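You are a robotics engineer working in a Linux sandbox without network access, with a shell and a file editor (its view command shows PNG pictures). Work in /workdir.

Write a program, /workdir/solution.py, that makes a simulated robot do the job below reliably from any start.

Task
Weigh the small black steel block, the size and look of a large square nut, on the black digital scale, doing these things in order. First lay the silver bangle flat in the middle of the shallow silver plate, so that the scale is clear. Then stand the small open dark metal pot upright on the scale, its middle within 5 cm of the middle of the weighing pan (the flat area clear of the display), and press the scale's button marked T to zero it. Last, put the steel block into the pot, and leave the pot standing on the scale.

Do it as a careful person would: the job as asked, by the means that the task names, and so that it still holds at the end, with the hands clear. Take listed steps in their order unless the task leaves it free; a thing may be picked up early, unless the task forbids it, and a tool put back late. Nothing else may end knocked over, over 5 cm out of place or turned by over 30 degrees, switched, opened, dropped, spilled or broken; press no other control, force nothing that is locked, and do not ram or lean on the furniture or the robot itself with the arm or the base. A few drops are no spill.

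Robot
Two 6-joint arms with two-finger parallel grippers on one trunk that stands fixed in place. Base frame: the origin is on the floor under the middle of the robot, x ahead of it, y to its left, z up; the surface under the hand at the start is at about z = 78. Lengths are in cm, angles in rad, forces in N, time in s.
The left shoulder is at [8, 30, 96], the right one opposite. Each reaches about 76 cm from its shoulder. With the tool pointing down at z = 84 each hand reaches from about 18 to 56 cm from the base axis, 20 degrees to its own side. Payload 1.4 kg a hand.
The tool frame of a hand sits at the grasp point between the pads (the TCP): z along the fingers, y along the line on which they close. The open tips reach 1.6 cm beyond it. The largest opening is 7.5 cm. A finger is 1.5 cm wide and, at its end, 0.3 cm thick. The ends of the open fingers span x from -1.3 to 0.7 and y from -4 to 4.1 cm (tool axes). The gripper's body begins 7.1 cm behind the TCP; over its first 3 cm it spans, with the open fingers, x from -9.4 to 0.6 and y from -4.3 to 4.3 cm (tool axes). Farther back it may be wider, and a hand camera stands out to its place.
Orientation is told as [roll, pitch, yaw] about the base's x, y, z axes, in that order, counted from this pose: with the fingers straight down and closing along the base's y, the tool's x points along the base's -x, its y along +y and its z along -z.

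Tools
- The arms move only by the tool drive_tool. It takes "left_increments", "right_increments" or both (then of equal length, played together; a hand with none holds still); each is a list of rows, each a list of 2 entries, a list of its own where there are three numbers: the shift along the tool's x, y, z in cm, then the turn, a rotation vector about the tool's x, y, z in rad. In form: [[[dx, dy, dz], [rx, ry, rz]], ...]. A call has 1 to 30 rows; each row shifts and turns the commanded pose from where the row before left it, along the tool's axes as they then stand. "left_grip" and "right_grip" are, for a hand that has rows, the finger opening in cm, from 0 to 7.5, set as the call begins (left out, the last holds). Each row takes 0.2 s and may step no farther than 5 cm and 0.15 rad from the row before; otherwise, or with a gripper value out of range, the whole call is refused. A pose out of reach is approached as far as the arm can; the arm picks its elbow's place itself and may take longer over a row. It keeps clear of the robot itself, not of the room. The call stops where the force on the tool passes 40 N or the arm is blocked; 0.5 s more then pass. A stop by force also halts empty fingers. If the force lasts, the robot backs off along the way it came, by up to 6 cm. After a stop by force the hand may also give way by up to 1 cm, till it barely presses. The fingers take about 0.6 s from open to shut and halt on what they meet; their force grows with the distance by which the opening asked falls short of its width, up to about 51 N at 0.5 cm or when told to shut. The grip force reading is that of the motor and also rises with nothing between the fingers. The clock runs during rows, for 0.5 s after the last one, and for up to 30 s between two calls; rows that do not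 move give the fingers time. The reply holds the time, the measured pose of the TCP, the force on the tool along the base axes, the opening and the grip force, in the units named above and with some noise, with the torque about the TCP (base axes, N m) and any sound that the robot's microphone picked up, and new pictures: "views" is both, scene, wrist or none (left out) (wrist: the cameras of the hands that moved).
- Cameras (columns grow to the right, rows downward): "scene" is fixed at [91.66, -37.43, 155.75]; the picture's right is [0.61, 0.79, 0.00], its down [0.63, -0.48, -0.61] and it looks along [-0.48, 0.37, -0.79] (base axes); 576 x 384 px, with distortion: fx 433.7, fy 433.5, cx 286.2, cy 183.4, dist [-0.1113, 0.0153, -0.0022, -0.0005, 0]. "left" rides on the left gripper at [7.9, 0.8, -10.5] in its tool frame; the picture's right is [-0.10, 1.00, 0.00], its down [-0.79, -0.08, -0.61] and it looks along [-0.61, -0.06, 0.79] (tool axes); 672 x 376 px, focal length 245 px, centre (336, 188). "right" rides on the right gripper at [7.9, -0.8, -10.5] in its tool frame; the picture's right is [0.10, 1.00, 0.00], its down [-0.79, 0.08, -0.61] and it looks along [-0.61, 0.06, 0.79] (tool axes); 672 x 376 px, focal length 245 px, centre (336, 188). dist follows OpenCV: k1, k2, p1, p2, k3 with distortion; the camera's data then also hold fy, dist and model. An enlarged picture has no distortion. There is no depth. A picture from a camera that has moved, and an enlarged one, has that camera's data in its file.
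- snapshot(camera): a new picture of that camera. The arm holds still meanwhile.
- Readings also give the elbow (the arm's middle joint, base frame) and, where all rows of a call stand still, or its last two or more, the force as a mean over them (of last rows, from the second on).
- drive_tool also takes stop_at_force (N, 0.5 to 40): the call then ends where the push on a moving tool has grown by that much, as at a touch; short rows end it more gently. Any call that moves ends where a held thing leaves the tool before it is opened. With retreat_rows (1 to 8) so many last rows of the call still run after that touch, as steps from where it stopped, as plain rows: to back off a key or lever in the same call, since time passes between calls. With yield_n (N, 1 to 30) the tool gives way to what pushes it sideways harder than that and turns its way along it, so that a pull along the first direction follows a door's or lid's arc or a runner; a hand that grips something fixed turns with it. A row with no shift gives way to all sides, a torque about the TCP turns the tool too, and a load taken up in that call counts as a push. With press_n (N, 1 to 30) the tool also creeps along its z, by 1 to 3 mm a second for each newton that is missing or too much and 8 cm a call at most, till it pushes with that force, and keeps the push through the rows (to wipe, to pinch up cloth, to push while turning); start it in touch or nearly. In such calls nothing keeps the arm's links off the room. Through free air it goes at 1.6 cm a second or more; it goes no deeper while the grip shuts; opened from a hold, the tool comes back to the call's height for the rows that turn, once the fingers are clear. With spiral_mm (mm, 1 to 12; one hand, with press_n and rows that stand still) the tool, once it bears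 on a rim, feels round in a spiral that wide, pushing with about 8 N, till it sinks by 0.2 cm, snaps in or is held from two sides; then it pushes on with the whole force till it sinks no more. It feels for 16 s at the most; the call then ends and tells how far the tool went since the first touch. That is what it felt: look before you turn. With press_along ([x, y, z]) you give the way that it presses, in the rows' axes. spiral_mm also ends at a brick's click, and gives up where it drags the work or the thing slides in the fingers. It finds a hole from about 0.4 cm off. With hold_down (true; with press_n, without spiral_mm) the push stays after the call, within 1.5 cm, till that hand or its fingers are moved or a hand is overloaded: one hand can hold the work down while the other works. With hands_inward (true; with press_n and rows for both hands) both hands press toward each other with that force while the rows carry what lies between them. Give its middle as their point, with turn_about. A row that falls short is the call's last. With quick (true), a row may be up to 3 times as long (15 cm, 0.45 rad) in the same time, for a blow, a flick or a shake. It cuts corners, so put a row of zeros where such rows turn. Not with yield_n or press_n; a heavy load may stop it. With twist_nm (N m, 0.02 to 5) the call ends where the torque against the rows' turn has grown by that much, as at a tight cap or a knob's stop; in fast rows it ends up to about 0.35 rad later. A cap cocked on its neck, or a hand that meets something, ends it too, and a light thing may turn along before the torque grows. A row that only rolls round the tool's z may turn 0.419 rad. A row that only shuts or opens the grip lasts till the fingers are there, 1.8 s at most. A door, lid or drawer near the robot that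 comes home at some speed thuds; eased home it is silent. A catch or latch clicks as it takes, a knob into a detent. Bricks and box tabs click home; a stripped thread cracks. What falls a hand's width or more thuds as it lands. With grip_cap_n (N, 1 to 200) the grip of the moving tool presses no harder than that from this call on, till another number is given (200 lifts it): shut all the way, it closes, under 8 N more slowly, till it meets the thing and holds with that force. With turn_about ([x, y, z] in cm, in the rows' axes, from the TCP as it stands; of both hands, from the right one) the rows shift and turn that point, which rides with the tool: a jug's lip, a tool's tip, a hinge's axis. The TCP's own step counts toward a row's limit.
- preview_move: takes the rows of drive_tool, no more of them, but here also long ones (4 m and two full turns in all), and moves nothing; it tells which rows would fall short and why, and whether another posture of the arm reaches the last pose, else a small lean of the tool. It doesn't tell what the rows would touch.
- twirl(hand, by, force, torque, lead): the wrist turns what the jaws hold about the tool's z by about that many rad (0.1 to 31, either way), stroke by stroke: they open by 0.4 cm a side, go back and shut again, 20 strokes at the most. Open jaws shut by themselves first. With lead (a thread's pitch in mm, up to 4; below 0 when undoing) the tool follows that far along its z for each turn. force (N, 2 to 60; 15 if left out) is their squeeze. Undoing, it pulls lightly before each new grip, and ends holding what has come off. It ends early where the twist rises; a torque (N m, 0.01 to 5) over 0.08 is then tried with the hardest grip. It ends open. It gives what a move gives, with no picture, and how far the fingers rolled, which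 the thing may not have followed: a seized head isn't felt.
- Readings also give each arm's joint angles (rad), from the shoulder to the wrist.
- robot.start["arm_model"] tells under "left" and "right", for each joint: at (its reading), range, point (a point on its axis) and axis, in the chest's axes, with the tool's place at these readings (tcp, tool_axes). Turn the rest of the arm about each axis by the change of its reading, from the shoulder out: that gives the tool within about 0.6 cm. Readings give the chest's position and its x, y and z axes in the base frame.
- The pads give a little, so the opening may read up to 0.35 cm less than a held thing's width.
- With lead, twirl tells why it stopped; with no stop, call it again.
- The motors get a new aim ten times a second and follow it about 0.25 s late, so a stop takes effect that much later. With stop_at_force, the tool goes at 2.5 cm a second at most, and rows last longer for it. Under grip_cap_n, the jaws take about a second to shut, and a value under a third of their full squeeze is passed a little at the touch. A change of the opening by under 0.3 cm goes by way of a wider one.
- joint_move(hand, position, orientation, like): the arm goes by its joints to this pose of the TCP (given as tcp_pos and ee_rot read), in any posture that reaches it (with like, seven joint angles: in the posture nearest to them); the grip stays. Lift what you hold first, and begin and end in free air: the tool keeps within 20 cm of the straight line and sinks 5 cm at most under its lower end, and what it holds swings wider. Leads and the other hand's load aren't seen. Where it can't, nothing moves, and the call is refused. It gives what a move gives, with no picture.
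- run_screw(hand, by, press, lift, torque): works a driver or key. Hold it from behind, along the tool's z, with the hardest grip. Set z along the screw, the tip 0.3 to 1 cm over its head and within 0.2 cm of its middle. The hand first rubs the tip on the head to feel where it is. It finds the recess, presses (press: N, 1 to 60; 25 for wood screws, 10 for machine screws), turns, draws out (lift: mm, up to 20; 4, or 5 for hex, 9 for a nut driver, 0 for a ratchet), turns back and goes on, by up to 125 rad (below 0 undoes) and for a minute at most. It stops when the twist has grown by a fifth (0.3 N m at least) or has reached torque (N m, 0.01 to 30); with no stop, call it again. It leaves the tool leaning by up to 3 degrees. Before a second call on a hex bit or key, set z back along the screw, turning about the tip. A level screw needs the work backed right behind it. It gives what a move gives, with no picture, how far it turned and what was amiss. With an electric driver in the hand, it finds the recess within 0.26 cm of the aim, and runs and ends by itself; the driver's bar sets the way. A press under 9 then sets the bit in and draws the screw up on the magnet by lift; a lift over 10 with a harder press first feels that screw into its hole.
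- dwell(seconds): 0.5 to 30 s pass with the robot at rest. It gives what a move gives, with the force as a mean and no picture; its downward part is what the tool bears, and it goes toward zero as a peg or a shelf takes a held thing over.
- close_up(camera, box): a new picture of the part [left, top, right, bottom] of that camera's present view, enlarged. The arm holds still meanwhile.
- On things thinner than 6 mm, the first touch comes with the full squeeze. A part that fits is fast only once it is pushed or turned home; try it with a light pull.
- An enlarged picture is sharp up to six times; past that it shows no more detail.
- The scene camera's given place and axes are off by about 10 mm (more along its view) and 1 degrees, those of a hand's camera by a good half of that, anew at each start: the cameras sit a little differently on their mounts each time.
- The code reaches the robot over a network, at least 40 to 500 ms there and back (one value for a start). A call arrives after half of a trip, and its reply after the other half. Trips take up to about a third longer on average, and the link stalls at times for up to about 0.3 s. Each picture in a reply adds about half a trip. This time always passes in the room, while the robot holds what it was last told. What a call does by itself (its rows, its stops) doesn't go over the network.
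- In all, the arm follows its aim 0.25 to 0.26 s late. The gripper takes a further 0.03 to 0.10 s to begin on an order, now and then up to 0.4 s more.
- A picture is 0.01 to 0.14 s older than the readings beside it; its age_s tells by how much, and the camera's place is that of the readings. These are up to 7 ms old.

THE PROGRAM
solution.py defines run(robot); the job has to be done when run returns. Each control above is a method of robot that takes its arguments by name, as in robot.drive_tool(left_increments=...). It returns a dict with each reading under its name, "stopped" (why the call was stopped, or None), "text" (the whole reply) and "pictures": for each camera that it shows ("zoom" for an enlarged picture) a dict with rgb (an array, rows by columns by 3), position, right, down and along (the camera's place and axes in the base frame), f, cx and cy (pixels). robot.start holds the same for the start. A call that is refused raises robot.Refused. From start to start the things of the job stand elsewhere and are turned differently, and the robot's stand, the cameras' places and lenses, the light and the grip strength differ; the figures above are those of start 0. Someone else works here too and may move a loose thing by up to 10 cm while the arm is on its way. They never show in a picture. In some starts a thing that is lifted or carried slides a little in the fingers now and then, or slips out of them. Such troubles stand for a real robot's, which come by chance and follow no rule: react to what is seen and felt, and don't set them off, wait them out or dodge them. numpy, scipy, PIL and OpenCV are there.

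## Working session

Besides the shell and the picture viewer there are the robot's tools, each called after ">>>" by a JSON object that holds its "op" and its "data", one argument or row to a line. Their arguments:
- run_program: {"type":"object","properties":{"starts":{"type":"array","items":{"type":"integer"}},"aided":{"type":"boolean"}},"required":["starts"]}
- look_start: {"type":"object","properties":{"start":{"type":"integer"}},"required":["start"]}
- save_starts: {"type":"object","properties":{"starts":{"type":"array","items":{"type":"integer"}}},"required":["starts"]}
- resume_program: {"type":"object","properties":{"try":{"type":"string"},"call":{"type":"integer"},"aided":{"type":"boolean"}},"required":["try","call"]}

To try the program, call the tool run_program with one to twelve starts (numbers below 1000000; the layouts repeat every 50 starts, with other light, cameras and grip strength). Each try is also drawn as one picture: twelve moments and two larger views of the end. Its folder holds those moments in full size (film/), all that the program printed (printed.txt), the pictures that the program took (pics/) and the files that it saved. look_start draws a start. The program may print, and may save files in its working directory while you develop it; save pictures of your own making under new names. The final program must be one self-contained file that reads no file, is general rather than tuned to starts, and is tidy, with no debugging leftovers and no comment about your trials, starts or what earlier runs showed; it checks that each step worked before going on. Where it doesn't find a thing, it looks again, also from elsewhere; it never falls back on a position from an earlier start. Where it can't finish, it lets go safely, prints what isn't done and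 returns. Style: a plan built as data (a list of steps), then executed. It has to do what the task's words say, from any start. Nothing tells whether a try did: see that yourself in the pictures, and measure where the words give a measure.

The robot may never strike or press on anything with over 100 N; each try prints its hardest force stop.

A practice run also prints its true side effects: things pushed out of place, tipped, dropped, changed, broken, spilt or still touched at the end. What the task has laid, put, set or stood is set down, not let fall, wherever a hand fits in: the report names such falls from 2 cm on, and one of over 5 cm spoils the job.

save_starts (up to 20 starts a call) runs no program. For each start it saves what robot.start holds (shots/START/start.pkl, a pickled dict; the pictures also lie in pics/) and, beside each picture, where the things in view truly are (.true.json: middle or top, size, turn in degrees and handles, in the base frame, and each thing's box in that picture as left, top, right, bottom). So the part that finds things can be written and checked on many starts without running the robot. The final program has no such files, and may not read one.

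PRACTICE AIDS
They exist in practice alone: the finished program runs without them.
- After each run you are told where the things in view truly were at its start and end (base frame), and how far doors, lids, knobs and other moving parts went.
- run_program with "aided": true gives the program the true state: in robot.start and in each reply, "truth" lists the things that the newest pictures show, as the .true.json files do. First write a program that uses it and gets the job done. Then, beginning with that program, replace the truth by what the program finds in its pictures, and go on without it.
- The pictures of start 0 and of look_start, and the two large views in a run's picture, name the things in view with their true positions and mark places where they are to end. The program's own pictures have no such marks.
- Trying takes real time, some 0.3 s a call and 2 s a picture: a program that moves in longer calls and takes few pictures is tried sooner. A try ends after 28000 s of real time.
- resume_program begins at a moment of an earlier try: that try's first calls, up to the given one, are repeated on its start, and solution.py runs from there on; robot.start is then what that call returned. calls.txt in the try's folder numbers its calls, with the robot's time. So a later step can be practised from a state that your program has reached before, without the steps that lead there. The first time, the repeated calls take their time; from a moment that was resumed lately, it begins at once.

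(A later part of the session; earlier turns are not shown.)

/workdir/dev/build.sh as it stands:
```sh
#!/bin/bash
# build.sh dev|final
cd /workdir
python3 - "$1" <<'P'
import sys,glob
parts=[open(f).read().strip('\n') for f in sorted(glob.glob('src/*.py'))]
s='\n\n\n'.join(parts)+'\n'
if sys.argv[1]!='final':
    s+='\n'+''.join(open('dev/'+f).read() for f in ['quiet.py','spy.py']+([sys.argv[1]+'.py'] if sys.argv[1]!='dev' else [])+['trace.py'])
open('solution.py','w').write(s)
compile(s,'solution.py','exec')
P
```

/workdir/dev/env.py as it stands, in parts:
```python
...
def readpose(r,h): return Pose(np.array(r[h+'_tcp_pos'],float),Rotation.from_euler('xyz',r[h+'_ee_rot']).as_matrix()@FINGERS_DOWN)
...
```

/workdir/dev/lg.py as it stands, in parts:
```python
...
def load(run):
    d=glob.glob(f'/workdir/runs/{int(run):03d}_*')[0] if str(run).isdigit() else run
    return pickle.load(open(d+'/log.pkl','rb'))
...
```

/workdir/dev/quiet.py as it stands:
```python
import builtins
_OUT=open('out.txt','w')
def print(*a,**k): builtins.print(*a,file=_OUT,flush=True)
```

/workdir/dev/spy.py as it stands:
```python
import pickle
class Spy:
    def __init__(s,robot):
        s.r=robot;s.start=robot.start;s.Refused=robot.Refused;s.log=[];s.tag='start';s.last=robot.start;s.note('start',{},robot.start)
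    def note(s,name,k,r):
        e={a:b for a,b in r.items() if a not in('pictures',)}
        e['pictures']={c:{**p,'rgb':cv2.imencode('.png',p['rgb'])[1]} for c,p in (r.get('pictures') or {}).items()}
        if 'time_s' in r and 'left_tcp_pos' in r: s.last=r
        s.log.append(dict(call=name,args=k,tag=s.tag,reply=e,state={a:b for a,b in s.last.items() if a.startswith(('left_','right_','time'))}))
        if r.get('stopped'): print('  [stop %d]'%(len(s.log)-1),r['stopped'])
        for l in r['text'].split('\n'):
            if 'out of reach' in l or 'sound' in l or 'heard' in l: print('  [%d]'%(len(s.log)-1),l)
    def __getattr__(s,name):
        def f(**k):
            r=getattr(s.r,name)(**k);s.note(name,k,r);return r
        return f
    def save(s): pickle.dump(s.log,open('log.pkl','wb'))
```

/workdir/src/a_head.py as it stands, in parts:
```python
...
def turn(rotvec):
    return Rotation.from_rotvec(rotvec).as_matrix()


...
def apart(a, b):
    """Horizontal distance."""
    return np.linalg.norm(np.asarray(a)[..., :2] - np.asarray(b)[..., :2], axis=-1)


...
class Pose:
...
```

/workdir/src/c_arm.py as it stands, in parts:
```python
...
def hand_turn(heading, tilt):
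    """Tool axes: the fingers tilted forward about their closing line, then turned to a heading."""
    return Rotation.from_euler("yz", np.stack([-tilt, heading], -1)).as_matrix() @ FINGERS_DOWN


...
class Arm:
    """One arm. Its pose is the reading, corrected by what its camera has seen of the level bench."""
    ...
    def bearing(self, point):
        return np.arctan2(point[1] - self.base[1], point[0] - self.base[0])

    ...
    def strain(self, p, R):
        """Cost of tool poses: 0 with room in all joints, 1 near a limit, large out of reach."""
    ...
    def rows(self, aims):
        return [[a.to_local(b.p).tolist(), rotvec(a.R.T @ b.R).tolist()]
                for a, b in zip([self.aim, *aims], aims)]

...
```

```bash
cd /workdir && cut -c1-130 runs/008_start5/out.txt; tail -n +45 runs/008_start9/out.txt | cut -c1-130 | head -70
```

```text
  [3] scene  scale  m0.88 v1.00 n0.49 err [-1.49 -0.26  0.  ]  
  [4] zoom   scale  m0.86 v1.00 n0.42 err [-1.53 -0.24  0.  ]  
  [5] scene  plate  m0.95 v1.00 n0.53 err [-1.14 -0.33  0.  ]  
  [6] zoom   plate  m0.83 v1.00 n0.34 err [-1.17 -0.26  0.  ]  
  [7] scene  pot    m0.72 v1.00 n0.68 err [-0.81 -0.45  0.05]  
  [8] zoom   pot    m0.63 v1.00 n0.62 err [-0.75 -0.41  0.05]  
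  [9] scene  bangle m0.99 v1.00 n0.51 err [-1.19 -0.26  0.12]  
  [10] zoom   bangle m0.73 v1.00 n0.29 err [-1.12 -0.34  0.12]  
  [11] scene  block  m0.97 v1.00 n0.72 err [-1.58 -0.11  0.  ]  
  [12] zoom   block  m0.88 v1.00 n0.37 err [-1.67 -0.07  0.  ]  
Step: lay the bangle flat in the middle of the plate
  mount left [ 7.95  0.71 -9.99] calls 3
  [18] left   scale  m0.96 v0.84 n0.43 err [-0.56 -1.2   0.  ] lift 0.02 slant [-2.6 -1.5] 
  [21] left   scale  m0.91 v0.71 n0.47 err [-0.28 -1.12  0.  ] lift 0.23 slant [ 0.5 -0.7] 
  [21] left   bangle m0.89 v1.00 n0.29 err [-0.19 -1.16  0.12] lift -0.02 slant [0. 0.] 
  [24] left   scale  m0.86 v0.70 n0.52 err [-0.34 -1.19  0.  ] lift 0.03 slant [ 0.2 -0. ] 
  [24] left   bangle m0.83 v0.88 n0.27 err [-0.25 -1.17  0.12] lift 0.01 slant [0. 0.] 
  [36] feel True [-0.02 -0.03  0.11] rise -0.26
  [37] grip left 0.7 tilt 10 r 40
  [38] left   bangle m0.76 v0.68 n0.26 err [-0.31 -1.08  0.02] lift -0.04 slant [0. 0.] 
  [44] left   plate  m0.82 v0.83 n0.38 err [0.12 0.21 0.  ] lift -0.48 slant [1.1 0. ] 
  [55] feel True [0.13 0.06 0.23] rise 0.15
  [59] zoom   scale  m0.86 v1.00 n0.00 err [-0.56 -1.19  0.  ]  
  [60] zoom   plate  m0.83 v1.00 n0.38 err [-0.2  -1.23  0.  ]  
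  [61] zoom   pot    m0.61 v1.00 n0.60 err [ 0.23 -1.38  0.05]  
  [62] zoom   bangle m0.80 v1.00 n0.28 err [-0.21 -1.05  0.12]  
  [63] zoom   block  m0.89 v1.00 n0.37 err [-0.69 -1.02  0.  ]  
Step: stand the pot on the middle of the weighing pan
  mount right [  8.44  -0.59 -10.7 ] calls 3
  [69] right  scale  m0.78 v0.87 n0.34 err [-0.35  0.48  0.  ] lift 0.25 slant [1.7 1. ] 
  [72] right  pot    m0.80 v1.00 n0.41 err [ 0.23 -0.01  0.05] lift -0.21 slant [0.2 0.1] 
  [76] right  pot    m0.84 v1.00 n0.40 err [-0.01  0.29  0.05] lift 0.12 slant [-0.4  0.1] 
  [92] feel False [-0.02  0.06 -0.2 ] rise -0.17
  [93] grip right 6.53 tilt 19 r 38
  [94] right  pot    m0.83 v0.56 n0.19 err [-0.12  0.22 -0.05] lift -0.01 slant [-0.1  0.2] 
  [101] right  scale  m0.89 v0.63 n0.50 err [-0.27  0.89  0.  ] lift 0.16 slant [ 0.6 -0.3] 
  [114] feel True [0.19 0.37 0.35] rise -0.31
  [118] zoom   scale  m0.85 v0.91 n0.46 err [-0.55 -1.2   0.  ]  
  [119] zoom   plate  m0.83 v1.00 n0.37 err [-0.2  -1.23  0.  ]  
  [120] zoom   pot    m0.85 v1.00 n0.30 err [-0.2  -1.1   0.05]  
  [121] zoom   bangle m0.79 v1.00 n0.28 err [-0.21 -1.04  0.12]  
  [122] zoom   block  m0.90 v1.00 n0.36 err [-0.68 -1.04  0.  ]  
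Step: press T to zero the scale
  [129] left   scale  m0.91 v0.64 n0.32 err [-0.61 -1.71  0.  ] lift 0.47 slant [-1.3  1.7] 
  [132] left   scale  m0.90 v0.50 n0.46 err [-0.57 -1.74  0.  ] lift 0.11 slant [ 0.7 -0.3] 
  [141] heard: click
  [144] feel True [-0.02 -0.03 -0.11] rise -0.43
  [147] left   scale  m0.92 v0.59 n0.41 err [-0.57 -1.81  0.  ]  
  zero? None
  [149] zoom   scale  m0.86 v1.00 n0.52 err [-0.55 -1.23  0.  ]  
  zero? True
  [150] zoom   scale  m0.86 v1.00 n0.00 err [-0.56 -1.19  0.  ]  
  [151] zoom   plate  m0.83 v1.00 n0.38 err [-0.2  -1.23  0.  ]  
  [152] zoom   pot    m0.85 v1.00 n0.33 err [-0.24 -1.1   0.05]  
  [153] zoom   bangle m0.80 v1.00 n0.28 err [-0.21 -1.04  0.12]  
  [154] zoom   block  m0.90 v1.00 n0.36 err [-0.68 -1.04  0.  ]  
Step: put the steel block into the pot
  [158] left   block  m0.92 v1.00 n0.61 err [ 0.31 -0.59  0.  ] lift -0.04 slant [ 0. -0.] 
  [160] left   block  m0.57 v1.00 n0.56 err [-3.4   0.56  0.  ] lift -0.16 slant [ 0. -0.] MISS
  [162] left   block  m0.83 v1.00 n0.75 err [-0.25 -0.73  0.  ] lift -0.07 slant [-0. -0.] 
  [164] left   block  m0.68 v1.00 n0.65 err [ -2.69 -12.31   1.8 ] lift -0.08 slant [0. 0.] 
  [166] left   block  m0.73 v1.00 n0.68 err [-3.89 -7.57  0.  ] lift -0.10 slant [-0.  0.] 
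  [167] left hand out of reach, approached as far as the arm can: row 5 (row 5: the arm would meet the robot's body; short by 0.7 
Setback: left arm: out of reach
  [169] zoom   scale  m0.87 v1.00 n0.00 err [-0.55 -1.21  0.  ]  
  [170] zoom   plate  m0.82 v1.00 n0.36 err [-0.2  -1.23  0.  ]  
  [171] zoom   pot    m0.85 v1.00 n0.30 err [-0.26 -1.1   0.05]  
  [172] zoom   bangle m0.80 v1.00 n0.28 err [-0.21 -1.04  0.12]  
  [173] zoom   block  m0.29 v1.00 n0.17 err [ -2.69 -10.65   1.8 ]  MISS
  [174] scene  block  m0.97 v1.00 n0.65 err [-0.61 -1.07  0.  ]  
  [175] zoom   block  m0.89 v1.00 n0.35 err [-0.69 -1.05  0.  ]  
Step: put the steel block into the pot
Setback: neither arm can get there
  [182] zoom   scale  m0.87 v1.00 n0.00 err [-0.55 -1.21  0.  ]  
  [183] zoom   plate  m0.82 v1.00 n0.36 err [-0.2  -1.23  0.  ]  
  [184] zoom   pot    m0.85 v1.00 n0.29 err [-0.23 -1.1   0.05]  
  [185] zoom   bangle m0.79 v1.00 n0.28 err [-0.21 -1.04  0.12]  
  [186] zoom   block  m0.89 v1.00 n0.48 err [-0.69 -1.02  0.  ]  
Step: put the steel block into the pot
Setback: neither arm can get there
  [193] zoom   scale  m0.86 v1.00 n0.00 err [-0.55 -1.21  0.  ]  
  [194] zoom   plate  m0.82 v1.00 n0.37 err [-0.2  -1.23  0.  ]  
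  [195] zoom   pot    m0.85 v1.00 n0.36 err [-0.25 -1.1   0.05]  
  [196] zoom   bangle m0.79 v1.00 n0.28 err [-0.21 -1.04  0.12]  
  [197] zoom   block  m0.90 v1.00 n0.36 err [-0.68 -1.04  0.  ]  
Step: put the steel block into the pot
Setback: neither arm can get there
  [204] zoom   scale  m0.87 v1.00 n0.00 err [-0.55 -1.21  0.  ]  
  [205] zoom   plate  m0.83 v1.00 n0.36 err [-0.2  -1.23  0.  ]  
  [206] zoom   pot    m0.85 v1.00 n0.29 err [-0.24 -1.1   0.05]  
  [207] zoom   bangle m0.79 v1.00 n0.28 err [-0.21 -1.05  0.12]  
  [208] zoom   block  m0.89 v1.00 n0.48 err [-0.69 -1.02  0.  ]  
Step: put the steel block into the pot
Setback: neither arm can get there
  [215] zoom   scale  m0.87 v1.00 n0.00 err [-0.55 -1.21  0.  ]  
  [216] zoom   plate  m0.82 v1.00 n0.37 err [-0.2  -1.23  0.  ]  
  [217] zoom   pot    m0.85 v1.00 n0.30 err [-0.26 -1.1   0.05]  
  [218] zoom   bangle m0.79 v1.00 n0.28 err [-0.21 -1.04  0.12]  
  [219] zoom   block  m0.90 v1.00 n0.35 err [-0.68 -1.04  0.  ]  
Step: put the steel block into the pot
Setback: neither arm can get there
  [226] zoom   scale  m0.87 v1.00 n0.00 err [-0.55 -1.21  0.  ]  
  [227] zoom   plate  m0.82 v1.00 n0.38 err [-0.2  -1.23  0.  ]  
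  [228] zoom   pot    m0.86 v1.00 n0.30 err [-0.21 -1.1   0.05]  
  [229] zoom   bangle m0.80 v1.00 n0.28 err [-0.21 -1.04  0.12]  
  [230] zoom   block  m0.89 v1.00 n0.49 err [-0.69 -1.02  0.  ]  
Not done: put the steel block into the pot
calls 231 time 287.4
  [106] right  pot    m0.90 v1.00 n0.32 err [0.21 0.09 0.05] lift 0.07 slant [-0.2  0.1] 
  [109] right  pot    m0.84 v1.00 n0.53 err [0.16 0.07 0.05] lift -0.02 slant [-0.  0.] 
  [125] feel False [0.04 0.01 0.14] rise -0.19
  [126] grip right 6.51 tilt 21 r 47
  [127] right  pot    m0.78 v0.49 n0.17 err [0.08 0.01 0.05] lift 0.01 slant [ 0.1 -0. ] 
  [134] right  scale  m0.65 v0.31 n0.55 err [-0.03  0.55  0.  ] lift -0.10 slant [ 0.5 -0.5] 
  [146] feel True [0.23 0.14 0.29] rise -0.10
  [150] zoom   scale  m0.52 v1.00 n0.29 err [-1.92 -0.15  0.  ]  MISS
  [151] scene  scale  m0.65 v1.00 n0.38 err [-1.91 -0.21  0.  ]  
  [152] zoom   scale  m0.51 v1.00 n0.00 err [-1.93 -0.15  0.  ]  MISS
  [155] right  scale  m0.93 v0.64 n0.71 err [-0.    0.58  0.  ] lift -0.12 slant [-0.5  0.2] 
  [157] zoom   plate  m0.80 v1.00 n0.25 err [-1.87 -0.86  0.  ]  
  [158] zoom   pot    m0.74 v1.00 n0.37 err [-1.94 -0.33  0.05]  
  [159] zoom   bangle m0.74 v1.00 n0.00 err [-1.88 -0.82  0.12]  
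  [160] zoom   block  m0.71 v0.66 n0.66 err [ -0.86 -17.79   1.8 ]  
Step: press T to zero the scale
  [164] right  scale  m0.88 v0.63 n0.53 err [-0.16  0.3   0.  ] lift 0.25 slant [-1.  -0.7] 
  [167] right  scale  m0.84 v0.54 n0.36 err [-0.13  0.06  0.  ] lift 0.15 slant [-0.3  0.1] 
  [181] heard: click
  [184] feel True [ 0.03 -0.04 -0.6 ] rise -0.38
  [187] right  scale  m0.87 v0.62 n0.49 err [-0.1   0.07  0.  ]  
  zero? True
  [189] zoom   scale  m0.52 v1.00 n0.38 err [-1.92 -0.16  0.  ]  MISS
  [190] scene  scale  m0.65 v1.00 n0.40 err [-1.91 -0.21  0.  ]  
  [191] zoom   scale  m0.51 v1.00 n0.00 err [-1.93 -0.16  0.  ]  MISS
  [194] right  scale  m0.93 v0.71 n0.70 err [0.05 0.56 0.  ] lift -0.35 slant [1.1 0.7] 
  [196] zoom   plate  m0.77 v1.00 n0.24 err [-1.88 -0.86  0.  ]  
  [197] zoom   pot    m0.73 v1.00 n0.37 err [-1.93 -0.33  0.05]  
  [198] zoom   bangle m0.74 v1.00 n0.00 err [-1.88 -0.82  0.12]  
  [199] zoom   block  m0.88 v0.64 n0.75 err [ -0.63 -21.68   1.8 ]  
Step: put the steel block into the pot
  [203] right  scale  m0.87 v0.60 n0.53 err [0.16 0.34 0.  ] lift -0.04 slant [1.1 0.1] 
  [203] right  block  m0.53 v1.00 n0.52 err [  1.18 -26.13   1.8 ] lift -0.02 slant [-0.  0.] MISS
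  [205] right  scale  m0.91 v0.84 n0.52 err [0.13 0.13 0.  ] lift -0.19 slant [-0.4 -0.4] 
  [205] right  block  m0.67 v1.00 n0.64 err [ -5.61 -24.72   0.  ] lift -0.03 slant [ 0. -0.] 
  [207] right  block  m0.75 v0.64 n0.63 err [ -2.2  -31.97   0.  ] lift -0.02 slant [-0.  0.] 
  [209] right  block  m0.69 v0.51 n0.68 err [ -0.48 -24.21   1.8 ] lift -0.00 slant [-0.  0.] 
  [211] right  scale  m0.87 v0.82 n0.72 err [-0.04  0.36  0.  ] lift 0.21 slant [-0.4 -1.9] 
  [211] right  block  m0.48 v1.00 n0.44 err [ -0.22 -13.98   1.8 ] lift 0.00 slant [0. 0.] MISS
  [213] right  scale  m0.87 v0.71 n0.45 err [-0.04  0.47  0.  ] lift 0.24 slant [ 0.4 -0.1] 
  [213] right  block  m0.65 v0.53 n0.64 err [  9.   -26.44   1.8 ] lift 0.00 slant [ 0. -0.] MISS
Setback: the block is not where it was
  [215] zoom   scale  m0.52 v1.00 n0.30 err [-1.92 -0.15  0.  ]  MISS
  [216] scene  scale  m0.65 v1.00 n0.41 err [-1.91 -0.21  0.  ]  
  [217] zoom   scale  m0.51 v1.00 n0.00 err [-1.93 -0.16  0.  ]  MISS
  [220] right  scale  m0.83 v0.63 n0.60 err [0.02 0.56 0.  ] lift -0.21 slant [1.1 0.3] 
  [222] zoom   plate  m0.79 v1.00 n0.25 err [-1.87 -0.86  0.  ]  
  [223] zoom   pot    m0.73 v1.00 n0.38 err [-1.93 -0.33  0.05]  
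  [224] zoom   bangle m0.74 v1.00 n0.00 err [-1.88 -0.82  0.12]  
  [225] zoom   block  m0.87 v0.61 n0.65 err [ -0.62 -21.67   1.8 ]  
Step: put the steel block into the pot
  [229] right  scale  m0.86 v0.61 n0.54 err [0.14 0.33 0.  ] lift 0.03 slant [1.  0.2] 
  [229] right  block  m0.55 v1.00 n0.49 err [  0.35 -26.1    1.8 ] lift -0.00 slant [-0. -0.] MISS
  [231] right  scale  m0.91 v0.84 n0.51 err [0.14 0.11 0.  ] lift -0.21 slant [-0.4 -0.5] 
  [231] right  block  m0.60 v0.98 n0.57 err [ 16.79 -12.68   1.8 ] lift -0.00 slant [-0.  0.] MISS
Setback: the block is not where it was
  [233] zoom   scale  m0.52 v1.00 n0.30 err [-1.92 -0.15  0.  ]  MISS
  [234] scene  scale  m0.65 v1.00 n0.41 err [-1.91 -0.21  0.  ]  
  [235] zoom   scale  m0.51 v1.00 n0.00 err [-1.93 -0.16  0.  ]  MISS
  [238] right  scale  m0.84 v0.63 n0.60 err [0.05 0.48 0.  ] lift 0.18 slant [-0.3 -0.1] 
  [240] zoom   plate  m0.77 v1.00 n0.25 err [-1.88 -0.86  0.  ]  
  [241] zoom   pot    m0.73 v1.00 n0.39 err [-1.93 -0.33  0.05]  
  [242] zoom   bangle m0.74 v1.00 n0.00 err [-1.88 -0.82  0.12]  
  [243] zoom   block  m0.85 v0.64 n0.71 err [ -0.62 -21.67   1.8 ]  
Step: put the steel block into the pot
  [247] right  scale  m0.87 v0.61 n0.51 err [0.15 0.35 0.  ] lift 0.02 slant [0.9 0.3] 
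  [247] right  block  m0.56 v1.00 n0.49 err [  0.07 -26.1    1.8 ] lift -0.01 slant [-0. -0.] MISS
  [249] right  scale  m0.90 v0.84 n0.52 err [0.13 0.13 0.  ] lift -0.20 slant [-0.4 -0.5] 
  [249] right  block  m0.62 v1.00 n0.59 err [ -5.59 -24.77   0.  ] lift -0.03 slant [ 0. -0.] MISS
Setback: the block is not where it was
```

```bash
cd /workdir && python3 dev/seen.py 8_5:158,160,162,164,166 8_9:150,199,160,203 full; grep -n "block" runs/008_start9/out.txt | head -8 | cut -c1-130; for s in 0 1 2 3; do grep -E "Setback|MISS|stop|true|reach" runs/008_start$s/out.txt | cut -c1-140; echo; done
```

```text
18:  [33] scene  block  m0.77 v0.52 n0.73 err [ -0.7  -16.46   1.8 ]  
19:  [34] zoom   block  m0.87 v0.56 n0.78 err [ -0.69 -20.46   1.8 ]  
42:  [100] zoom   block  m0.88 v0.58 n0.70 err [ -0.62 -21.66   1.8 ]  
59:  [160] zoom   block  m0.71 v0.66 n0.66 err [ -0.86 -17.79   1.8 ]  
74:  [199] zoom   block  m0.88 v0.64 n0.75 err [ -0.63 -21.68   1.8 ]  
75:Step: put the steel block into the pot
77:  [203] right  block  m0.53 v1.00 n0.52 err [  1.18 -26.13   1.8 ] lift -0.02 slant [-0.  0.] MISS
79:  [205] right  block  m0.67 v1.00 n0.64 err [ -5.61 -24.72   0.  ] lift -0.03 slant [ 0. -0.] 
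   true pot [48.7  -6.6  79.75] -> [48.5  -6.3  79.75] tilt 0

Setback: the fingers landed on the bangle
   true bangle [58.7   0.   79.68] -> [58.6  -0.4  79.78] tilt 0
Setback: the fingers caught on the pot's rim
  [287] left   block  m0.35 v1.00 n0.33 err [-1.34  0.3   0.  ] lift 0.00 slant [-0.  0.] MISS
Setback: the block is not between the fingers
   true pot [59.2   0.6  79.85] -> [59.5   0.5  79.75] tilt 0
   true block [60.6 -0.1 80.2] -> [60.3 -0.2 80.2] tilt 0

   true bangle [37.8  -5.   79.68] -> [37.8  -5.3  79.78] tilt 0

Setback: the fingers landed on the bangle
Setback: the fingers landed on the bangle
Setback: the fingers landed on the bangle
Setback: the fingers landed on the bangle
   true bangle [ 48.8  -20.1   79.68] -> [ 48.7  -20.6   79.78] tilt 0
  [188] right  scale  m0.59 v0.26 n0.47 err [-0.08  0.11  0.  ] lift -0.19 slant [-0.1  0.3] MISS
   true pot [ 49.2  -20.4   79.75] -> [ 48.5  -20.6   79.75] tilt 0
   true block [ 49.9 -20.3  80.2] -> [ 49.2 -20.4  80.2] tilt 0
```

View /workdir/dev/w.png

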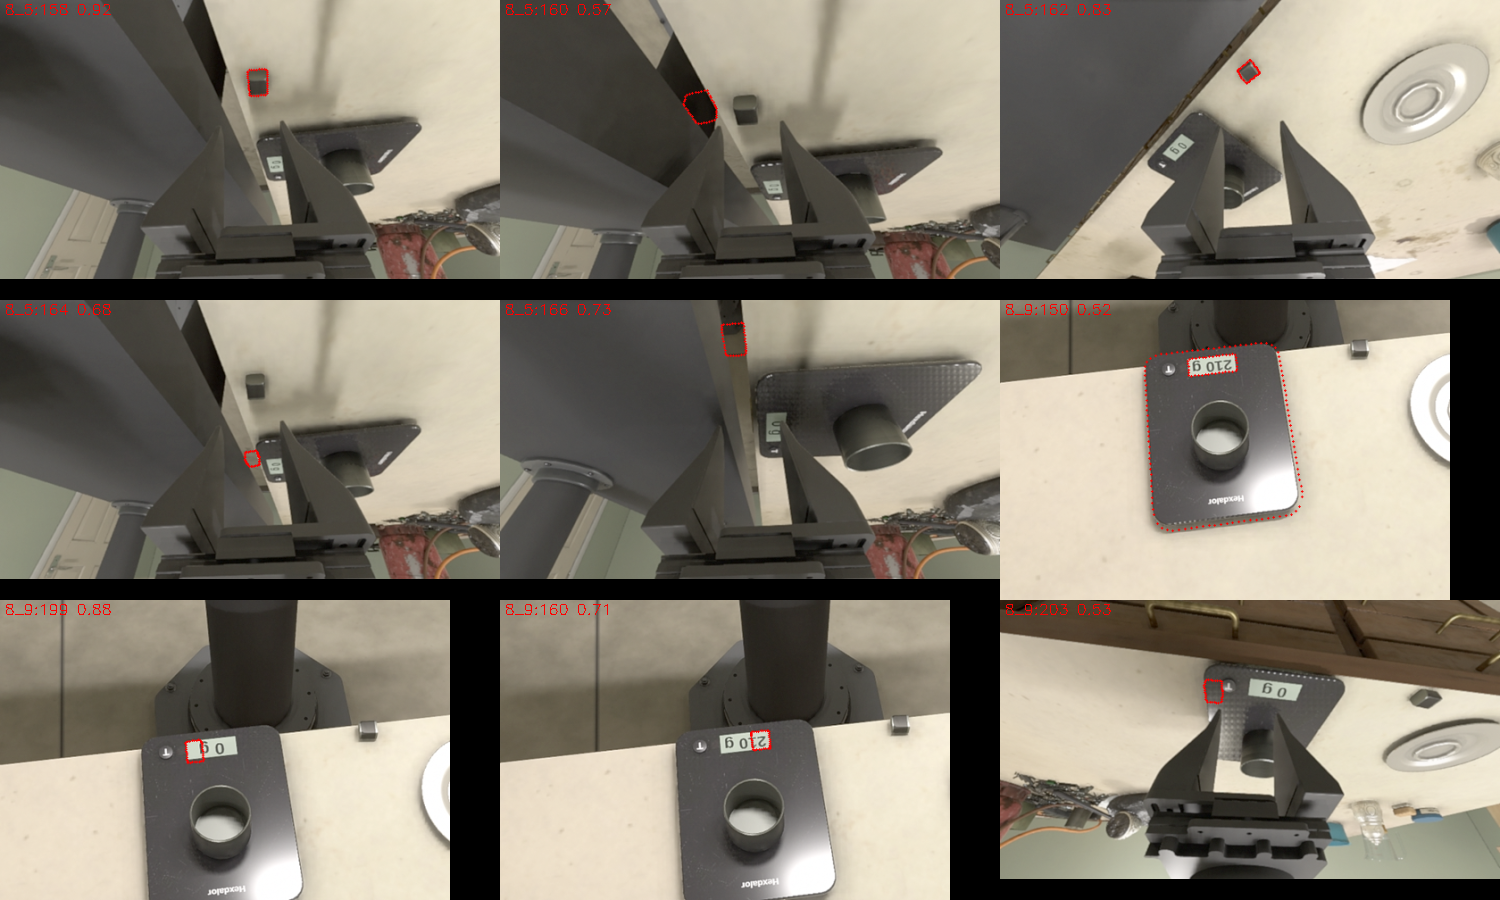

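```bash
cd /workdir && sed -n 11,30p runs/008_start3/out.txt | cut -c1-130; python3 dev/lg.py calls runs/008_start3 22 40 | cut -c1-150; grep -B12 -A3 "caught" runs/008_start1/out.txt | cut -c1-130; python3 - <<'P'
import sys;sys.path.insert(0,'/workdir/dev')
from lg import *
L=load('/workdir/runs/008_start5')
for i in list(range(167,168))+list(range(176,182)): print(i,L[i]['call'],L[i]['reply']['text'][:330].replace('\n',' | '))
P
```

```text
Step: lay the bangle flat in the middle of the plate
  mount left [ 7.42  0.89 -9.56] calls 3
  [18] left   scale  m0.94 v0.96 n0.53 err [ 0.06 -0.45  0.  ] lift 0.26 slant [0.8 0.1] 
  [21] left   scale  m0.94 v0.94 n0.68 err [ 0.26 -0.54  0.  ] lift 0.15 slant [-0.1 -0.7] 
  [21] left   bangle m0.82 v1.00 n0.27 err [ 0.35 -0.62  0.12] lift -0.01 slant [0. 0.] 
  [26] left   scale  m0.86 v0.85 n0.64 err [ 0.45 -0.39  0.  ] lift 0.07 slant [ 0.1 -0. ] 
  [26] left   bangle m0.85 v1.00 n0.32 err [ 0.48 -0.34  0.12] lift 0.00 slant [-0.  0.] 
  [31] feel True [-0.03 -0.    1.62] rise -0.48
Setback: the fingers landed on the bangle
  [33] zoom   scale  m0.92 v1.00 n0.00 err [ 0.06 -0.46  0.  ]  
  [34] zoom   plate  m0.92 v1.00 n0.30 err [ 0.18 -0.03  0.  ]  
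  [35] zoom   pot    m0.80 v1.00 n0.37 err [ 0.23 -0.61  0.05]  
  [36] zoom   bangle m0.90 v1.00 n0.35 err [ 0.15 -0.43  0.12]  
  [37] zoom   block  m0.92 v1.00 n0.51 err [-0.06 -0.53  0.  ]  
Step: lay the bangle flat in the middle of the plate
  [41] left   scale  m0.93 v0.91 n0.63 err [ 0.27 -0.5   0.  ] lift -0.12 slant [ 0.1 -0. ] 
  [41] left   bangle m0.83 v1.00 n0.31 err [ 0.35 -0.59  0.12] lift -0.01 slant [-0.  0.] 
  [44] left   scale  m0.87 v0.85 n0.65 err [ 0.41 -0.42  0.  ] lift 0.17 slant [-0.1 -0. ] 
  [44] left   bangle m0.83 v1.00 n0.32 err [ 0.43 -0.34  0.12] lift 0.01 slant [-0.  0.] 
  [54] feel True [ 0.11 -0.13  2.15] rise -0.53
22 l 45.2 10 sum [-1.4  -0.19  4.76] p [46.31, -21.57, 85.1] F [-5.2, 6.6, -0.4] w 2.84 0.1  
23 l 47.0 5 sum [ 0.96 -0.12  0.7 ] p [46.15, -21.65, 84.26] F [1.1, 0.7, 1.9] w 2.84 0.1  
24 l 48.3 3 sum [0.32 0.07 0.15] p [46.07, -21.5, 83.61] F [1.0, -1.4, 1.9] w 2.84 0.1  
25 l 49.9 4 sum [-0.54  0.13 -0.33] p [46.18, -21.53, 83.93] F [-4.8, 6.2, 0.9] w 2.84 0.0  
26 l 50.8 1 sum [0. 0. 0.] p [46.18, -21.53, 83.94] F [-3.6, 6.6, -0.2] w 2.84 0.1  
27 l 54.8 2 sum [ 0.08  0.25 -0.17] p [46.28, -21.48, 83.96] F [1.4, -0.6, 0.8] w 2.84 0.1  
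28 l 56.0 2 sum [0.29 0.06 0.13] p [46.11, -21.21, 83.33] F [0.3, -0.9, 0.3] w 2.84 0.0  
29 l 57.1 2 sum [0.18 0.06 0.25] p [46.16, -21.18, 83.29] F [-1.0, 0.9, 0.4] w 2.84 0.1  
30 l 58.3 2 sum [ 0.22 -0.01  0.2 ] p [46.26, -21.28, 83.42] F [0.7, -1.7, 2.7] w 2.84 0.0  
31 l 59.9 4 sum [-0.51  0.01 -0.46] p [46.26, -21.25, 83.42] F [-1.6, 2.8, -0.4] w 2.84 0.0  
32 l 66.5 29 sum [ 32.04  33.13 -38.31] p [21.97, 33.83, 100.39] F [-2.0, -2.4, -2.7] w 2.84 0.1  
33 close_up {'camera': 'scene', 'box': [147, 139, 356, 278]} start
34 close_up {'camera': 'scene', 'box': [136, 215, 389, 384]} start
35 close_up {'camera': 'scene', 'box': [106, 94, 296, 220]} start
36 close_up {'camera': 'scene', 'box': [139, 138, 353, 280]} start
37 close_up {'camera': 'scene', 'box': [233, 118, 433, 251]} start
  [176] zoom   bangle m0.54 v1.00 n0.36 err [-0.62 -2.27  0.12]  
  [177] zoom   block  m0.97 v1.00 n0.43 err [ 0.03 -1.84  0.  ]  
Step: put the steel block into the pot
  [181] left   block  m0.86 v1.00 n0.50 err [-0.06  0.05  0.  ] lift -0.04 slant [0. 0.] 
  [183] left   block  m0.81 v1.00 n0.52 err [-0.11  0.43  0.  ] lift -0.01 slant [ 0. -0.] 
  [186] left   block  m0.82 v1.00 n0.43 err [-0.04  0.01  0.  ] lift -0.03 slant [0. 0.] 
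  [200] feel True [ 0.04  0.05 -0.  ] rise -0.19
  [206] left   block  m0.78 v1.00 n0.36 err [-0.02  0.04  0.  ] lift 0.02 slant [ 0. -0.] 
  [209] grip left 1.83 tilt 18 r 39
  [215] left   scale  m0.69 v0.31 n0.35 err [ 0.15 -0.83  0.  ] lift 0.44 slant [-0.6  0. ] 
  [215] left   pot    m0.73 v0.86 n0.31 err [-0.05 -0.77  0.05] lift 0.22 slant [-0.2 -1.1] 
  [225] feel True [-0.83  0.41  5.17] rise -0.86
Setback: the fingers caught on the pot's rim
  [243] feel True [ 0.09 -0.04 -0.61] rise -0.86
  [247] zoom   scale  m0.71 v0.88 n0.00 err [ 0.01 -1.01  0.  ]  
  [248] zoom   plate  m0.64 v1.00 n0.36 err [-0.79 -2.35  0.  ]  
167 drive_tool time_s: 282.4 | left_tcp_pos: [17.33, 10.21, 87.81] | left_ee_rot: [-0.005, -0.359, -1.583] | left_force: [0.4, -4.1, 2.1] | left_torque: [0.09, 0.05, 0.05] | left_grip_width: 4.45 | left_grip_force: 0.1 | left_joint angles: [1.007, -0.234, 0.0, 2.44, 0.634, 1.374, -0.546] | left_elbow: [3.99, 33.47, 121.64] | left hand out of reach, approached a
176 preview_move left hand would fall short: row 2 (row 2: the arm would meet the robot's body; short by 2.6 cm and 0.0 rad; no clear posture reaches the last pose from here; it does with the tool turned by [0.035, 0.244, -0.087] rad about the base axes)
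177 preview_move left hand would fall short: row 2 (row 2: the arm would meet the robot's body; short by 2.8 cm and 0.0 rad; no clear posture reaches the last pose from here; it does with the tool turned by [0.035, 0.244, -0.087] rad about the base axes)
178 preview_move left hand would fall short: row 2 (row 2: the arm would meet the robot's body; short by 2.6 cm and 0.0 rad; no clear posture reaches the last pose from here; it does with the tool turned by [0.035, 0.244, -0.105] rad about the base axes)
179 preview_move right hand would fall short: row 1, 2 (row 1: the arm would meet the robot's body; short by 5.4 cm and 0.157 rad; no clear posture reaches the last pose from here)
180 preview_move right hand would fall short: row 1, 2 (row 1: the arm would meet the robot's body; short by 5.4 cm and 0.157 rad; no clear posture reaches the last pose from here)
181 preview_move right hand would fall short: row 1, 2 (row 1: the arm would meet the robot's body; short by 5.4 cm and 0.157 rad; no clear posture reaches the last pose from here)Traceback (most recent call last):
  File "/workdir/dev/lg.py", line 21, in <module>
    print(i,h[0],r['time_s'],len(rows),'sum',np.sum([x[0] for x in rows],0),'p',r[h+'_tcp_pos'],'F',r[h+'_force'],'w',r[h+'_grip_width'],r[h+'_grip_force'],r['stopped'] or '',r.get('heard',''))
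                 ~^^^^^^^^^^
KeyError: 'time_s'
```

```bash
cd /workdir && cat > dev/feels.py <<'P'
from env import *
import re
def aims(L):
    A={h:readpose(L[0]['reply'],h) for h in('left','right')};out={}
    for i,e in enumerate(L):
        if e['call']!='drive_tool': continue
        h='left' if 'left_increments' in e['args'] else 'right'
        for d,r in e['args'][h+'_increments']: A[h]=A[h]@Pose(np.array(d),turn(r))
        if e['reply']['stopped'] or 'out of reach' in e['reply']['text']: A[h]=readpose(e['reply'],h)
        out[i]=(h,A[h],readpose(e['reply'],h),np.array(e['reply'][h+'_force']))
    return out
if __name__=='__main__':
  for r in sys.argv[1:]:
    a,b=r.split('_');d='runs/%03d_start%s'%(int(a),b);L=load(d);A=aims(L)
    for l in open(d+'/out.txt'):
        m=re.match(r'\s+\[(\d+)\] feel (\w+) (\[.*\])',l)
        if not m: continue
        i=int(m[1]);j=i-1
        while j in A and len(L[j]['args'][A[j][0]+'_increments'])<=3 and not L[j]['reply']['pictures']: j-=1
        k=range(max(j+1,i-13),i)
        print(r,i,m[2],m[3],'r %.0f'%apart(A[i][2].p,[6,30 if A[i][0]=='left' else -30]))
        print('   lag',' '.join('%5.2f'%(A[q][2].p[2]-A[q][1].p[2]) for q in k));print('   Fz ',' '.join('%5.1f'%A[q][3][2] for q in k))
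P
python3 dev/feels.py 8_3 8_1 8_5
```

```text
8_3 31 True [-0.03 -0.    1.62] r 65
   lag  0.52  0.19  0.45  0.88
   Fz    0.8   0.3   0.4   2.7
8_3 54 True [ 0.11 -0.13  2.15] r 65
   lag -0.19  0.12  0.39  0.70  1.04
   Fz   -1.3   0.1   1.3   1.8   1.1
8_3 74 True [ 0.04 -0.09  2.13] r 65
   lag -0.29  0.01  0.37  0.71  1.06
   Fz   -0.6  -0.3   0.0   2.1   2.7
8_3 95 True [ 0.13 -0.06  1.73] r 65
   lag  0.14  0.12  0.15  0.50  0.76  1.02
   Fz   -1.0   0.3   0.9   1.2   1.1   2.4
8_3 120 True [ 0.23 -0.33  0.14] r 65
   lag  0.81  1.05  1.15  1.12  0.89  0.99  1.13  1.15  1.25  1.34  1.58  1.87
   Fz    1.2   0.2   1.5   2.0   1.8   1.7   1.9   1.8   1.7   0.9   2.7   2.2
8_3 140 True [ 0.33 -0.16  0.39] r 66
   lag  0.54  0.81  0.90  0.67  0.81  1.02  1.13  1.42
   Fz    1.3   0.8   2.5   0.7   0.8   1.8   1.7   2.3
8_3 179 False [-0.06  0.01  0.09] r 41
   lag  0.32  0.53  0.61  0.67  0.61  0.58  0.57  0.67  0.69  0.60  0.64  0.58  0.57
   Fz    0.6   1.1   1.8   2.7   3.2   1.6   1.8   1.6   2.4   1.9   1.8   2.0   2.6
8_3 203 True [0.42 0.14 0.01] r 44
   lag -0.28 -0.10  0.06  0.07 -0.01  0.09  0.12  0.15  0.25  0.53  0.78  1.06
   Fz   -1.7  -1.7  -0.6  -0.5   0.5   0.8   0.1   0.6   0.3   2.6   2.4   4.5
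8_3 230 True [-0.02 -0.   -0.33] r 33
   lag  0.15  0.44  0.46  0.49  0.44  0.49  0.48  0.52  0.72  0.92  1.20
   Fz   -0.2   1.3   1.3   1.1   1.7   2.4   2.1   2.1   2.6   5.6   7.1
8_3 260 True [ 0.03  0.03 -0.08] r 29
   lag  0.34  0.35  0.36  0.35  0.34  0.43  0.32  0.39  0.37  0.43  0.71  1.00  1.30
   Fz    2.6   3.1   1.3   0.7   2.0   0.9   1.5   1.5   1.6   3.7   7.1   8.7   9.5
8_3 300 True [ 0.64  0.14 -0.02] r 44
   lag  0.81  0.81  0.86  0.89  0.83  0.85  0.93  0.84  0.96  1.14  1.22  1.40  1.55
   Fz    3.3   1.2   2.3   2.3   1.8   0.8   1.5   4.3   2.2   1.4   3.0   3.3   4.4
8_1 34 True [ 0.11 -0.07  2.44] r 60
   lag -0.20  0.08  0.39  0.76
   Fz   -0.9  -0.4   0.4   2.5
8_1 59 True [ 0.23 -0.18  0.16] r 60
   lag  0.65  0.28  0.48  0.57  0.63  0.89  1.04  0.95  0.91  1.24  1.51  1.80
   Fz    2.5   1.2   0.9   0.5   1.6   1.6   1.4   1.3   2.4   4.2   4.6   6.0
8_1 82 True [0.35 0.   0.32] r 61
   lag  0.67  0.35  0.65  0.93  0.81  0.72  0.85  1.16  1.39
   Fz    0.3   1.3   1.1   1.7   1.2  -0.2   0.5   2.2   1.9
8_1 118 False [-0.07 -0.04  0.01] r 54
   lag  0.62  0.87  0.85  0.94  0.83  0.96  0.75  0.82  0.92  0.89  0.88  0.76  0.75
   Fz    1.2   1.2   1.7   2.0   2.0   2.0   1.3   2.6   1.1   1.9   2.4   1.5   1.7
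8_1 140 True [0.45 0.31 0.16] r 61
   lag -0.50 -0.63 -0.81 -0.84 -0.59 -0.40 -0.58 -0.31 -0.04  0.23
   Fz   -0.6  -0.3  -1.4   0.0  -1.1  -0.2  -0.5   0.3   0.6   1.8
8_1 168 True [-0.05  0.01 -0.09] r 49
   lag  0.73  0.55  0.37  0.38  0.35  0.53  0.76  0.97  1.24
   Fz    1.2   1.6   1.3   0.5   0.9   1.2   3.1   2.7   5.3
8_1 200 True [ 0.04  0.05 -0.  ] r 39
   lag  0.51  0.63  0.65  0.64  0.61  0.70  0.54  0.62  0.63  0.59  0.72  0.99  1.27
   Fz    1.3   1.3   1.5   1.6   1.7   1.6   1.2   2.7   1.3   1.8   4.4   4.7   7.4
8_1 225 True [-0.83  0.41  5.17] r 60
   lag -0.26  0.01 -0.32 -0.07  0.28  0.50
   Fz   -1.6   0.9   1.4   0.9   1.4   1.4
8_1 243 True [ 0.09 -0.04 -0.61] r 39
   lag  0.45  0.49  0.45  0.45  0.46  0.42  0.36  0.47  0.75  1.03
   Fz    1.0   1.4   1.5   2.1   1.5   1.3   1.1   2.6   3.2   5.3
8_1 279 True [ 0.06 -0.02 -0.23] r 39
   lag  0.51  0.66  0.61  0.66  0.61  0.69  0.63  0.68  0.72  0.66  0.94  1.21  1.51
   Fz    1.4   2.8   2.5   1.3   2.4   3.1   2.6   2.0   1.9   3.3   4.2   6.2   9.5
8_1 316 True [ 0.03 -0.01  0.  ] r 39
   lag  0.61  0.60  0.56  0.64  0.53  0.68  0.74  0.65  0.63  0.62  0.82  1.10  1.38
   Fz    1.3   2.5   3.1   1.7   1.8   1.3   2.1   1.9   1.0   2.4   4.7   5.8   6.8
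8_1 365 True [ 0.38 -0.31  0.58] r 61
   lag  0.67  0.86  0.73  0.47  0.37  0.43  0.57  0.76  0.94  0.96  1.25  1.53  1.82
   Fz    1.7   2.0   0.3   0.3   0.3   0.2   0.9   0.7   1.2  -1.3   3.0   4.6   4.6
8_5 36 True [-0.02 -0.03  0.11] r 40
   lag  0.46  0.56  0.50  0.46  0.39  0.46  0.49  0.57  0.85  1.13  1.37
   Fz    0.8   1.7   2.3   1.7   1.4   0.7   2.2   1.5   3.5   5.4   8.6
8_5 55 True [0.13 0.06 0.23] r 36
   lag  0.06  0.22  0.16  0.36  0.35  0.26  0.49  0.73  1.01
   Fz    0.1   0.8   1.8   2.1   0.8   2.2   3.4   6.8   7.4
8_5 92 False [-0.02  0.06 -0.2 ] r 38
   lag  0.52  0.52  0.45  0.54  0.60  0.62  0.48  0.42  0.51  0.46  0.46  0.52  0.63
   Fz    1.3   1.5   1.6   2.6   2.1   1.8   1.5   1.9   2.2   2.5   0.9   2.9   2.0
8_5 114 True [0.19 0.37 0.35] r 40
   lag -0.34 -0.21 -0.31 -0.17 -0.09 -0.05  0.05  0.09  0.32  0.63  0.90
   Fz   -2.0  -1.6   0.1  -1.3  -0.8  -0.1  -0.1  -0.5   3.2   4.5   5.6
8_5 144 True [-0.02 -0.03 -0.11] r 40
   lag  0.15  0.28  0.29  0.39  0.36  0.40  0.35  0.43  0.61  0.82  1.10
   Fz   -0.1   0.6   1.5   1.8   1.3   2.3   1.1   2.4   3.6   4.7   5.0
```

```bash
cd /workdir && grep -A14 "\[252\]\|\[251\]" runs/008_start1/out.txt | cut -c1-130 | head -24; python3 dev/seen.py 8_1:215,287,206,176 8_3:188 8_5:8,61 full; cat dev/kin.py | head -40; python3 - <<'P'
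import pickle
s=pickle.load(open('/workdir/shots/5/start.pkl','rb'));print(s['arm_model']['left'])
P
```

```text
  [251] zoom   block  m0.94 v1.00 n0.00 err [-0.04 -1.78  0.  ]  
Step: put the steel block into the pot
  [255] left   block  m0.82 v1.00 n0.48 err [-0.62 -0.23  0.  ] lift -0.17 slant [0. 0.] 
  [257] left   block  m0.78 v1.00 n0.00 err [-0.49  0.07  0.  ] lift -0.11 slant [-0.  0.] 
  [261] left   block  m0.69 v1.00 n0.34 err [-0.62  0.05  0.  ] lift -0.14 slant [0. 0.] 
  [279] feel True [ 0.06 -0.02 -0.23] rise -0.45
  [287] left   block  m0.35 v1.00 n0.33 err [-1.34  0.3   0.  ] lift 0.00 slant [-0.  0.] MISS
Setback: the block is not between the fingers
  [289] zoom   scale  m0.71 v0.88 n0.00 err [ 0.02 -1.03  0.  ]  
  [290] zoom   plate  m0.62 v1.00 n0.36 err [-0.84 -2.39  0.  ]  
  [291] zoom   pot    m0.83 v1.00 n0.36 err [-0.16 -0.45  0.05]  
  [292] zoom   bangle m0.54 v1.00 n0.35 err [-0.63 -2.26  0.12]  
  [293] zoom   block  m0.92 v1.00 n0.41 err [-0.05 -1.78  0.  ]  
Step: put the steel block into the pot
  [297] left   block  m0.90 v1.00 n0.49 err [-0.27 -0.25  0.  ] lift 0.05 slant [-0. -0.] 
import pickle,numpy as np
from scipy.spatial.transform import Rotation as Ro
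from scipy.optimize import least_squares
np.set_printoptions(precision=2,suppress=True,linewidth=200)
R0=np.diag([-1,1,-1.])
s=pickle.load(open('shots/0/start.pkl','rb'))
def fk(m,q):
    R=np.eye(3);t=np.zeros(3)
    for k in range(7):
        a=np.array(m['axis'][k]);p=np.array(m['point'][k])
        if not a.any(): continue
        Q=Ro.from_rotvec(a/np.linalg.norm(a)*(q[k]-m['at'][k])).as_matrix()
        t=t+R@(p-Q@p);R=R@Q
    return R@np.array(m['tcp'])+t+[0,0,96],R@np.array(m['tool_axes']).T
def ik(m,p,R):
    idx=[0,1,3,4,5,6]
    rg=np.array(m['range'])[idx]
    def f(x):
        q=np.zeros(7);q[idx]=x
        pp,RR=fk(m,q)
        return np.r_[pp-p,20*Ro.from_matrix(RR@R.T).as_rotvec()]
    r=least_squares(f,np.array(m['at'])[idx],bounds=(rg[:,0],rg[:,1]))
    return r.x,np.linalg.norm(r.fun)
if __name__=='__main__':
    m=s['arm_model']['left']
    for z in [80,84,90,96]:
      for tilt in [-20,-10,0,10,20,30,40,50,60]:
        ok=[]
        for r in range(10,80,1):
            R=Ro.from_euler('y',-np.radians(tilt)).as_matrix()@R0
            q,e=ik(m,np.array([6+r,30,z]),R)
            if e<0.05: ok.append((r,q))
        print(z,tilt,ok[0][0],ok[0][1],ok[-1][0],ok[-1][1])
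{'at': [0.45483, 0.13474, 0.0, 1.49505, 1.50692, 1.57516, 0.45152], 'range': [[-2.58309, 3.01942], [-1.53589, 2.05949], [0.0, 0.0], [0.03491, 3.05433], [-1.53589, 1.53589], [0.03491, 3.10669], [-2.05949, 2.05949]], 'point': [[6.0, 30.0, -4.09], [7.8, 29.12, 0.0], [7.8, 29.12, 0.0], [10.98, 27.56, 26.16], [33.27, 16.66, 30.71], [36.85, 14.91, 23.33], [33.33, 16.65, 19.78]], 'axis': [[0.0, 0.0, -1.0], [0.4394, 0.8983, 0.0], [0.0, 0.0, 0.0], [0.4394, 0.8983, 0.0], [0.4394, 0.8983, 0.0], [0.8983, -0.4394, 0.005], [-0.0064, -0.0018, 1.0]], 'slides': [False, False, False, False, False, False, False], 'tcp': [29.01, 16.69, 6.65], 'tool_axes': [[-1.0, 0.0033, -0.0064], [0.0033, 1.0, 0.0018], [0.0064, 0.0018, -1.0]]}
```

View /workdir/dev/w.png

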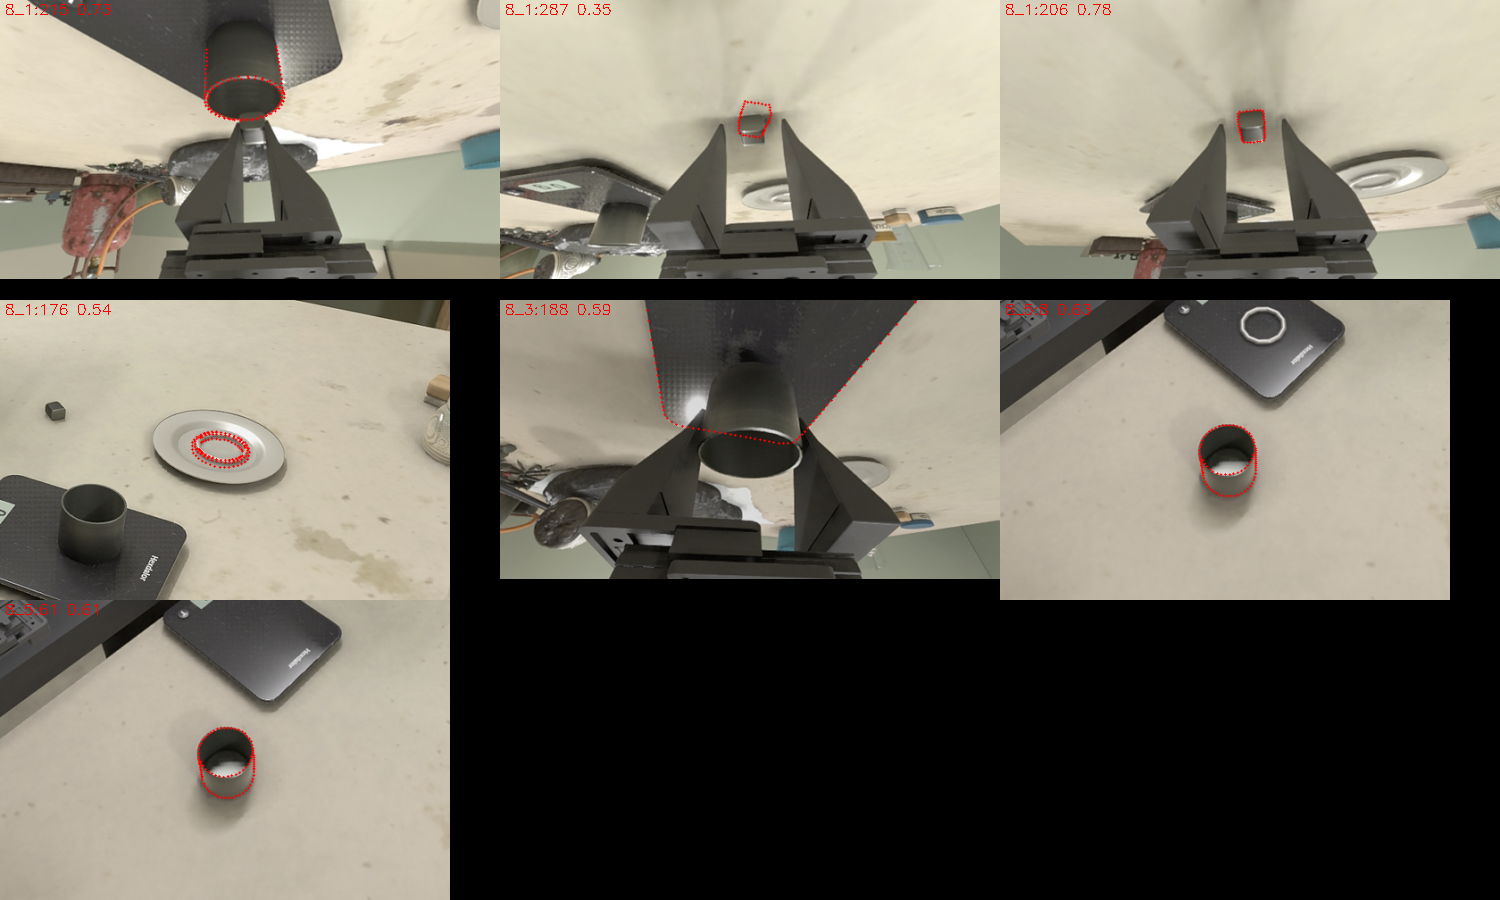

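```bash
cd /workdir && cat > dev/exp2.py <<'P'
def run(robot):
    arm=Arm(robot,'left');rng=np.random.default_rng(1);out=[]
    while len(out)<700:
        p=np.array([rng.uniform(14,30) if rng.random()<.7 else rng.uniform(25,55),rng.uniform(-25,32),rng.uniform(79.5,97) if rng.random()<.5 else 80.])
        sw=rng.uniform(-1.8,1.8)*rng.random()**.5;t=rng.uniform(0,.8)*rng.random()**.5
        R=hand_turn(np.array(arm.bearing(p)+sw),np.array(t))
        if arm.strain(p,R)>1.3: continue
        txt=robot.preview_move(left_increments=arm.rows([Pose(p,R)]))['text']
        out.append((p,R,sw,t,txt))
    pickle.dump(out,open('prev.pkl','wb'))
P
dev/build.sh exp2
```

```text
(no output)
```

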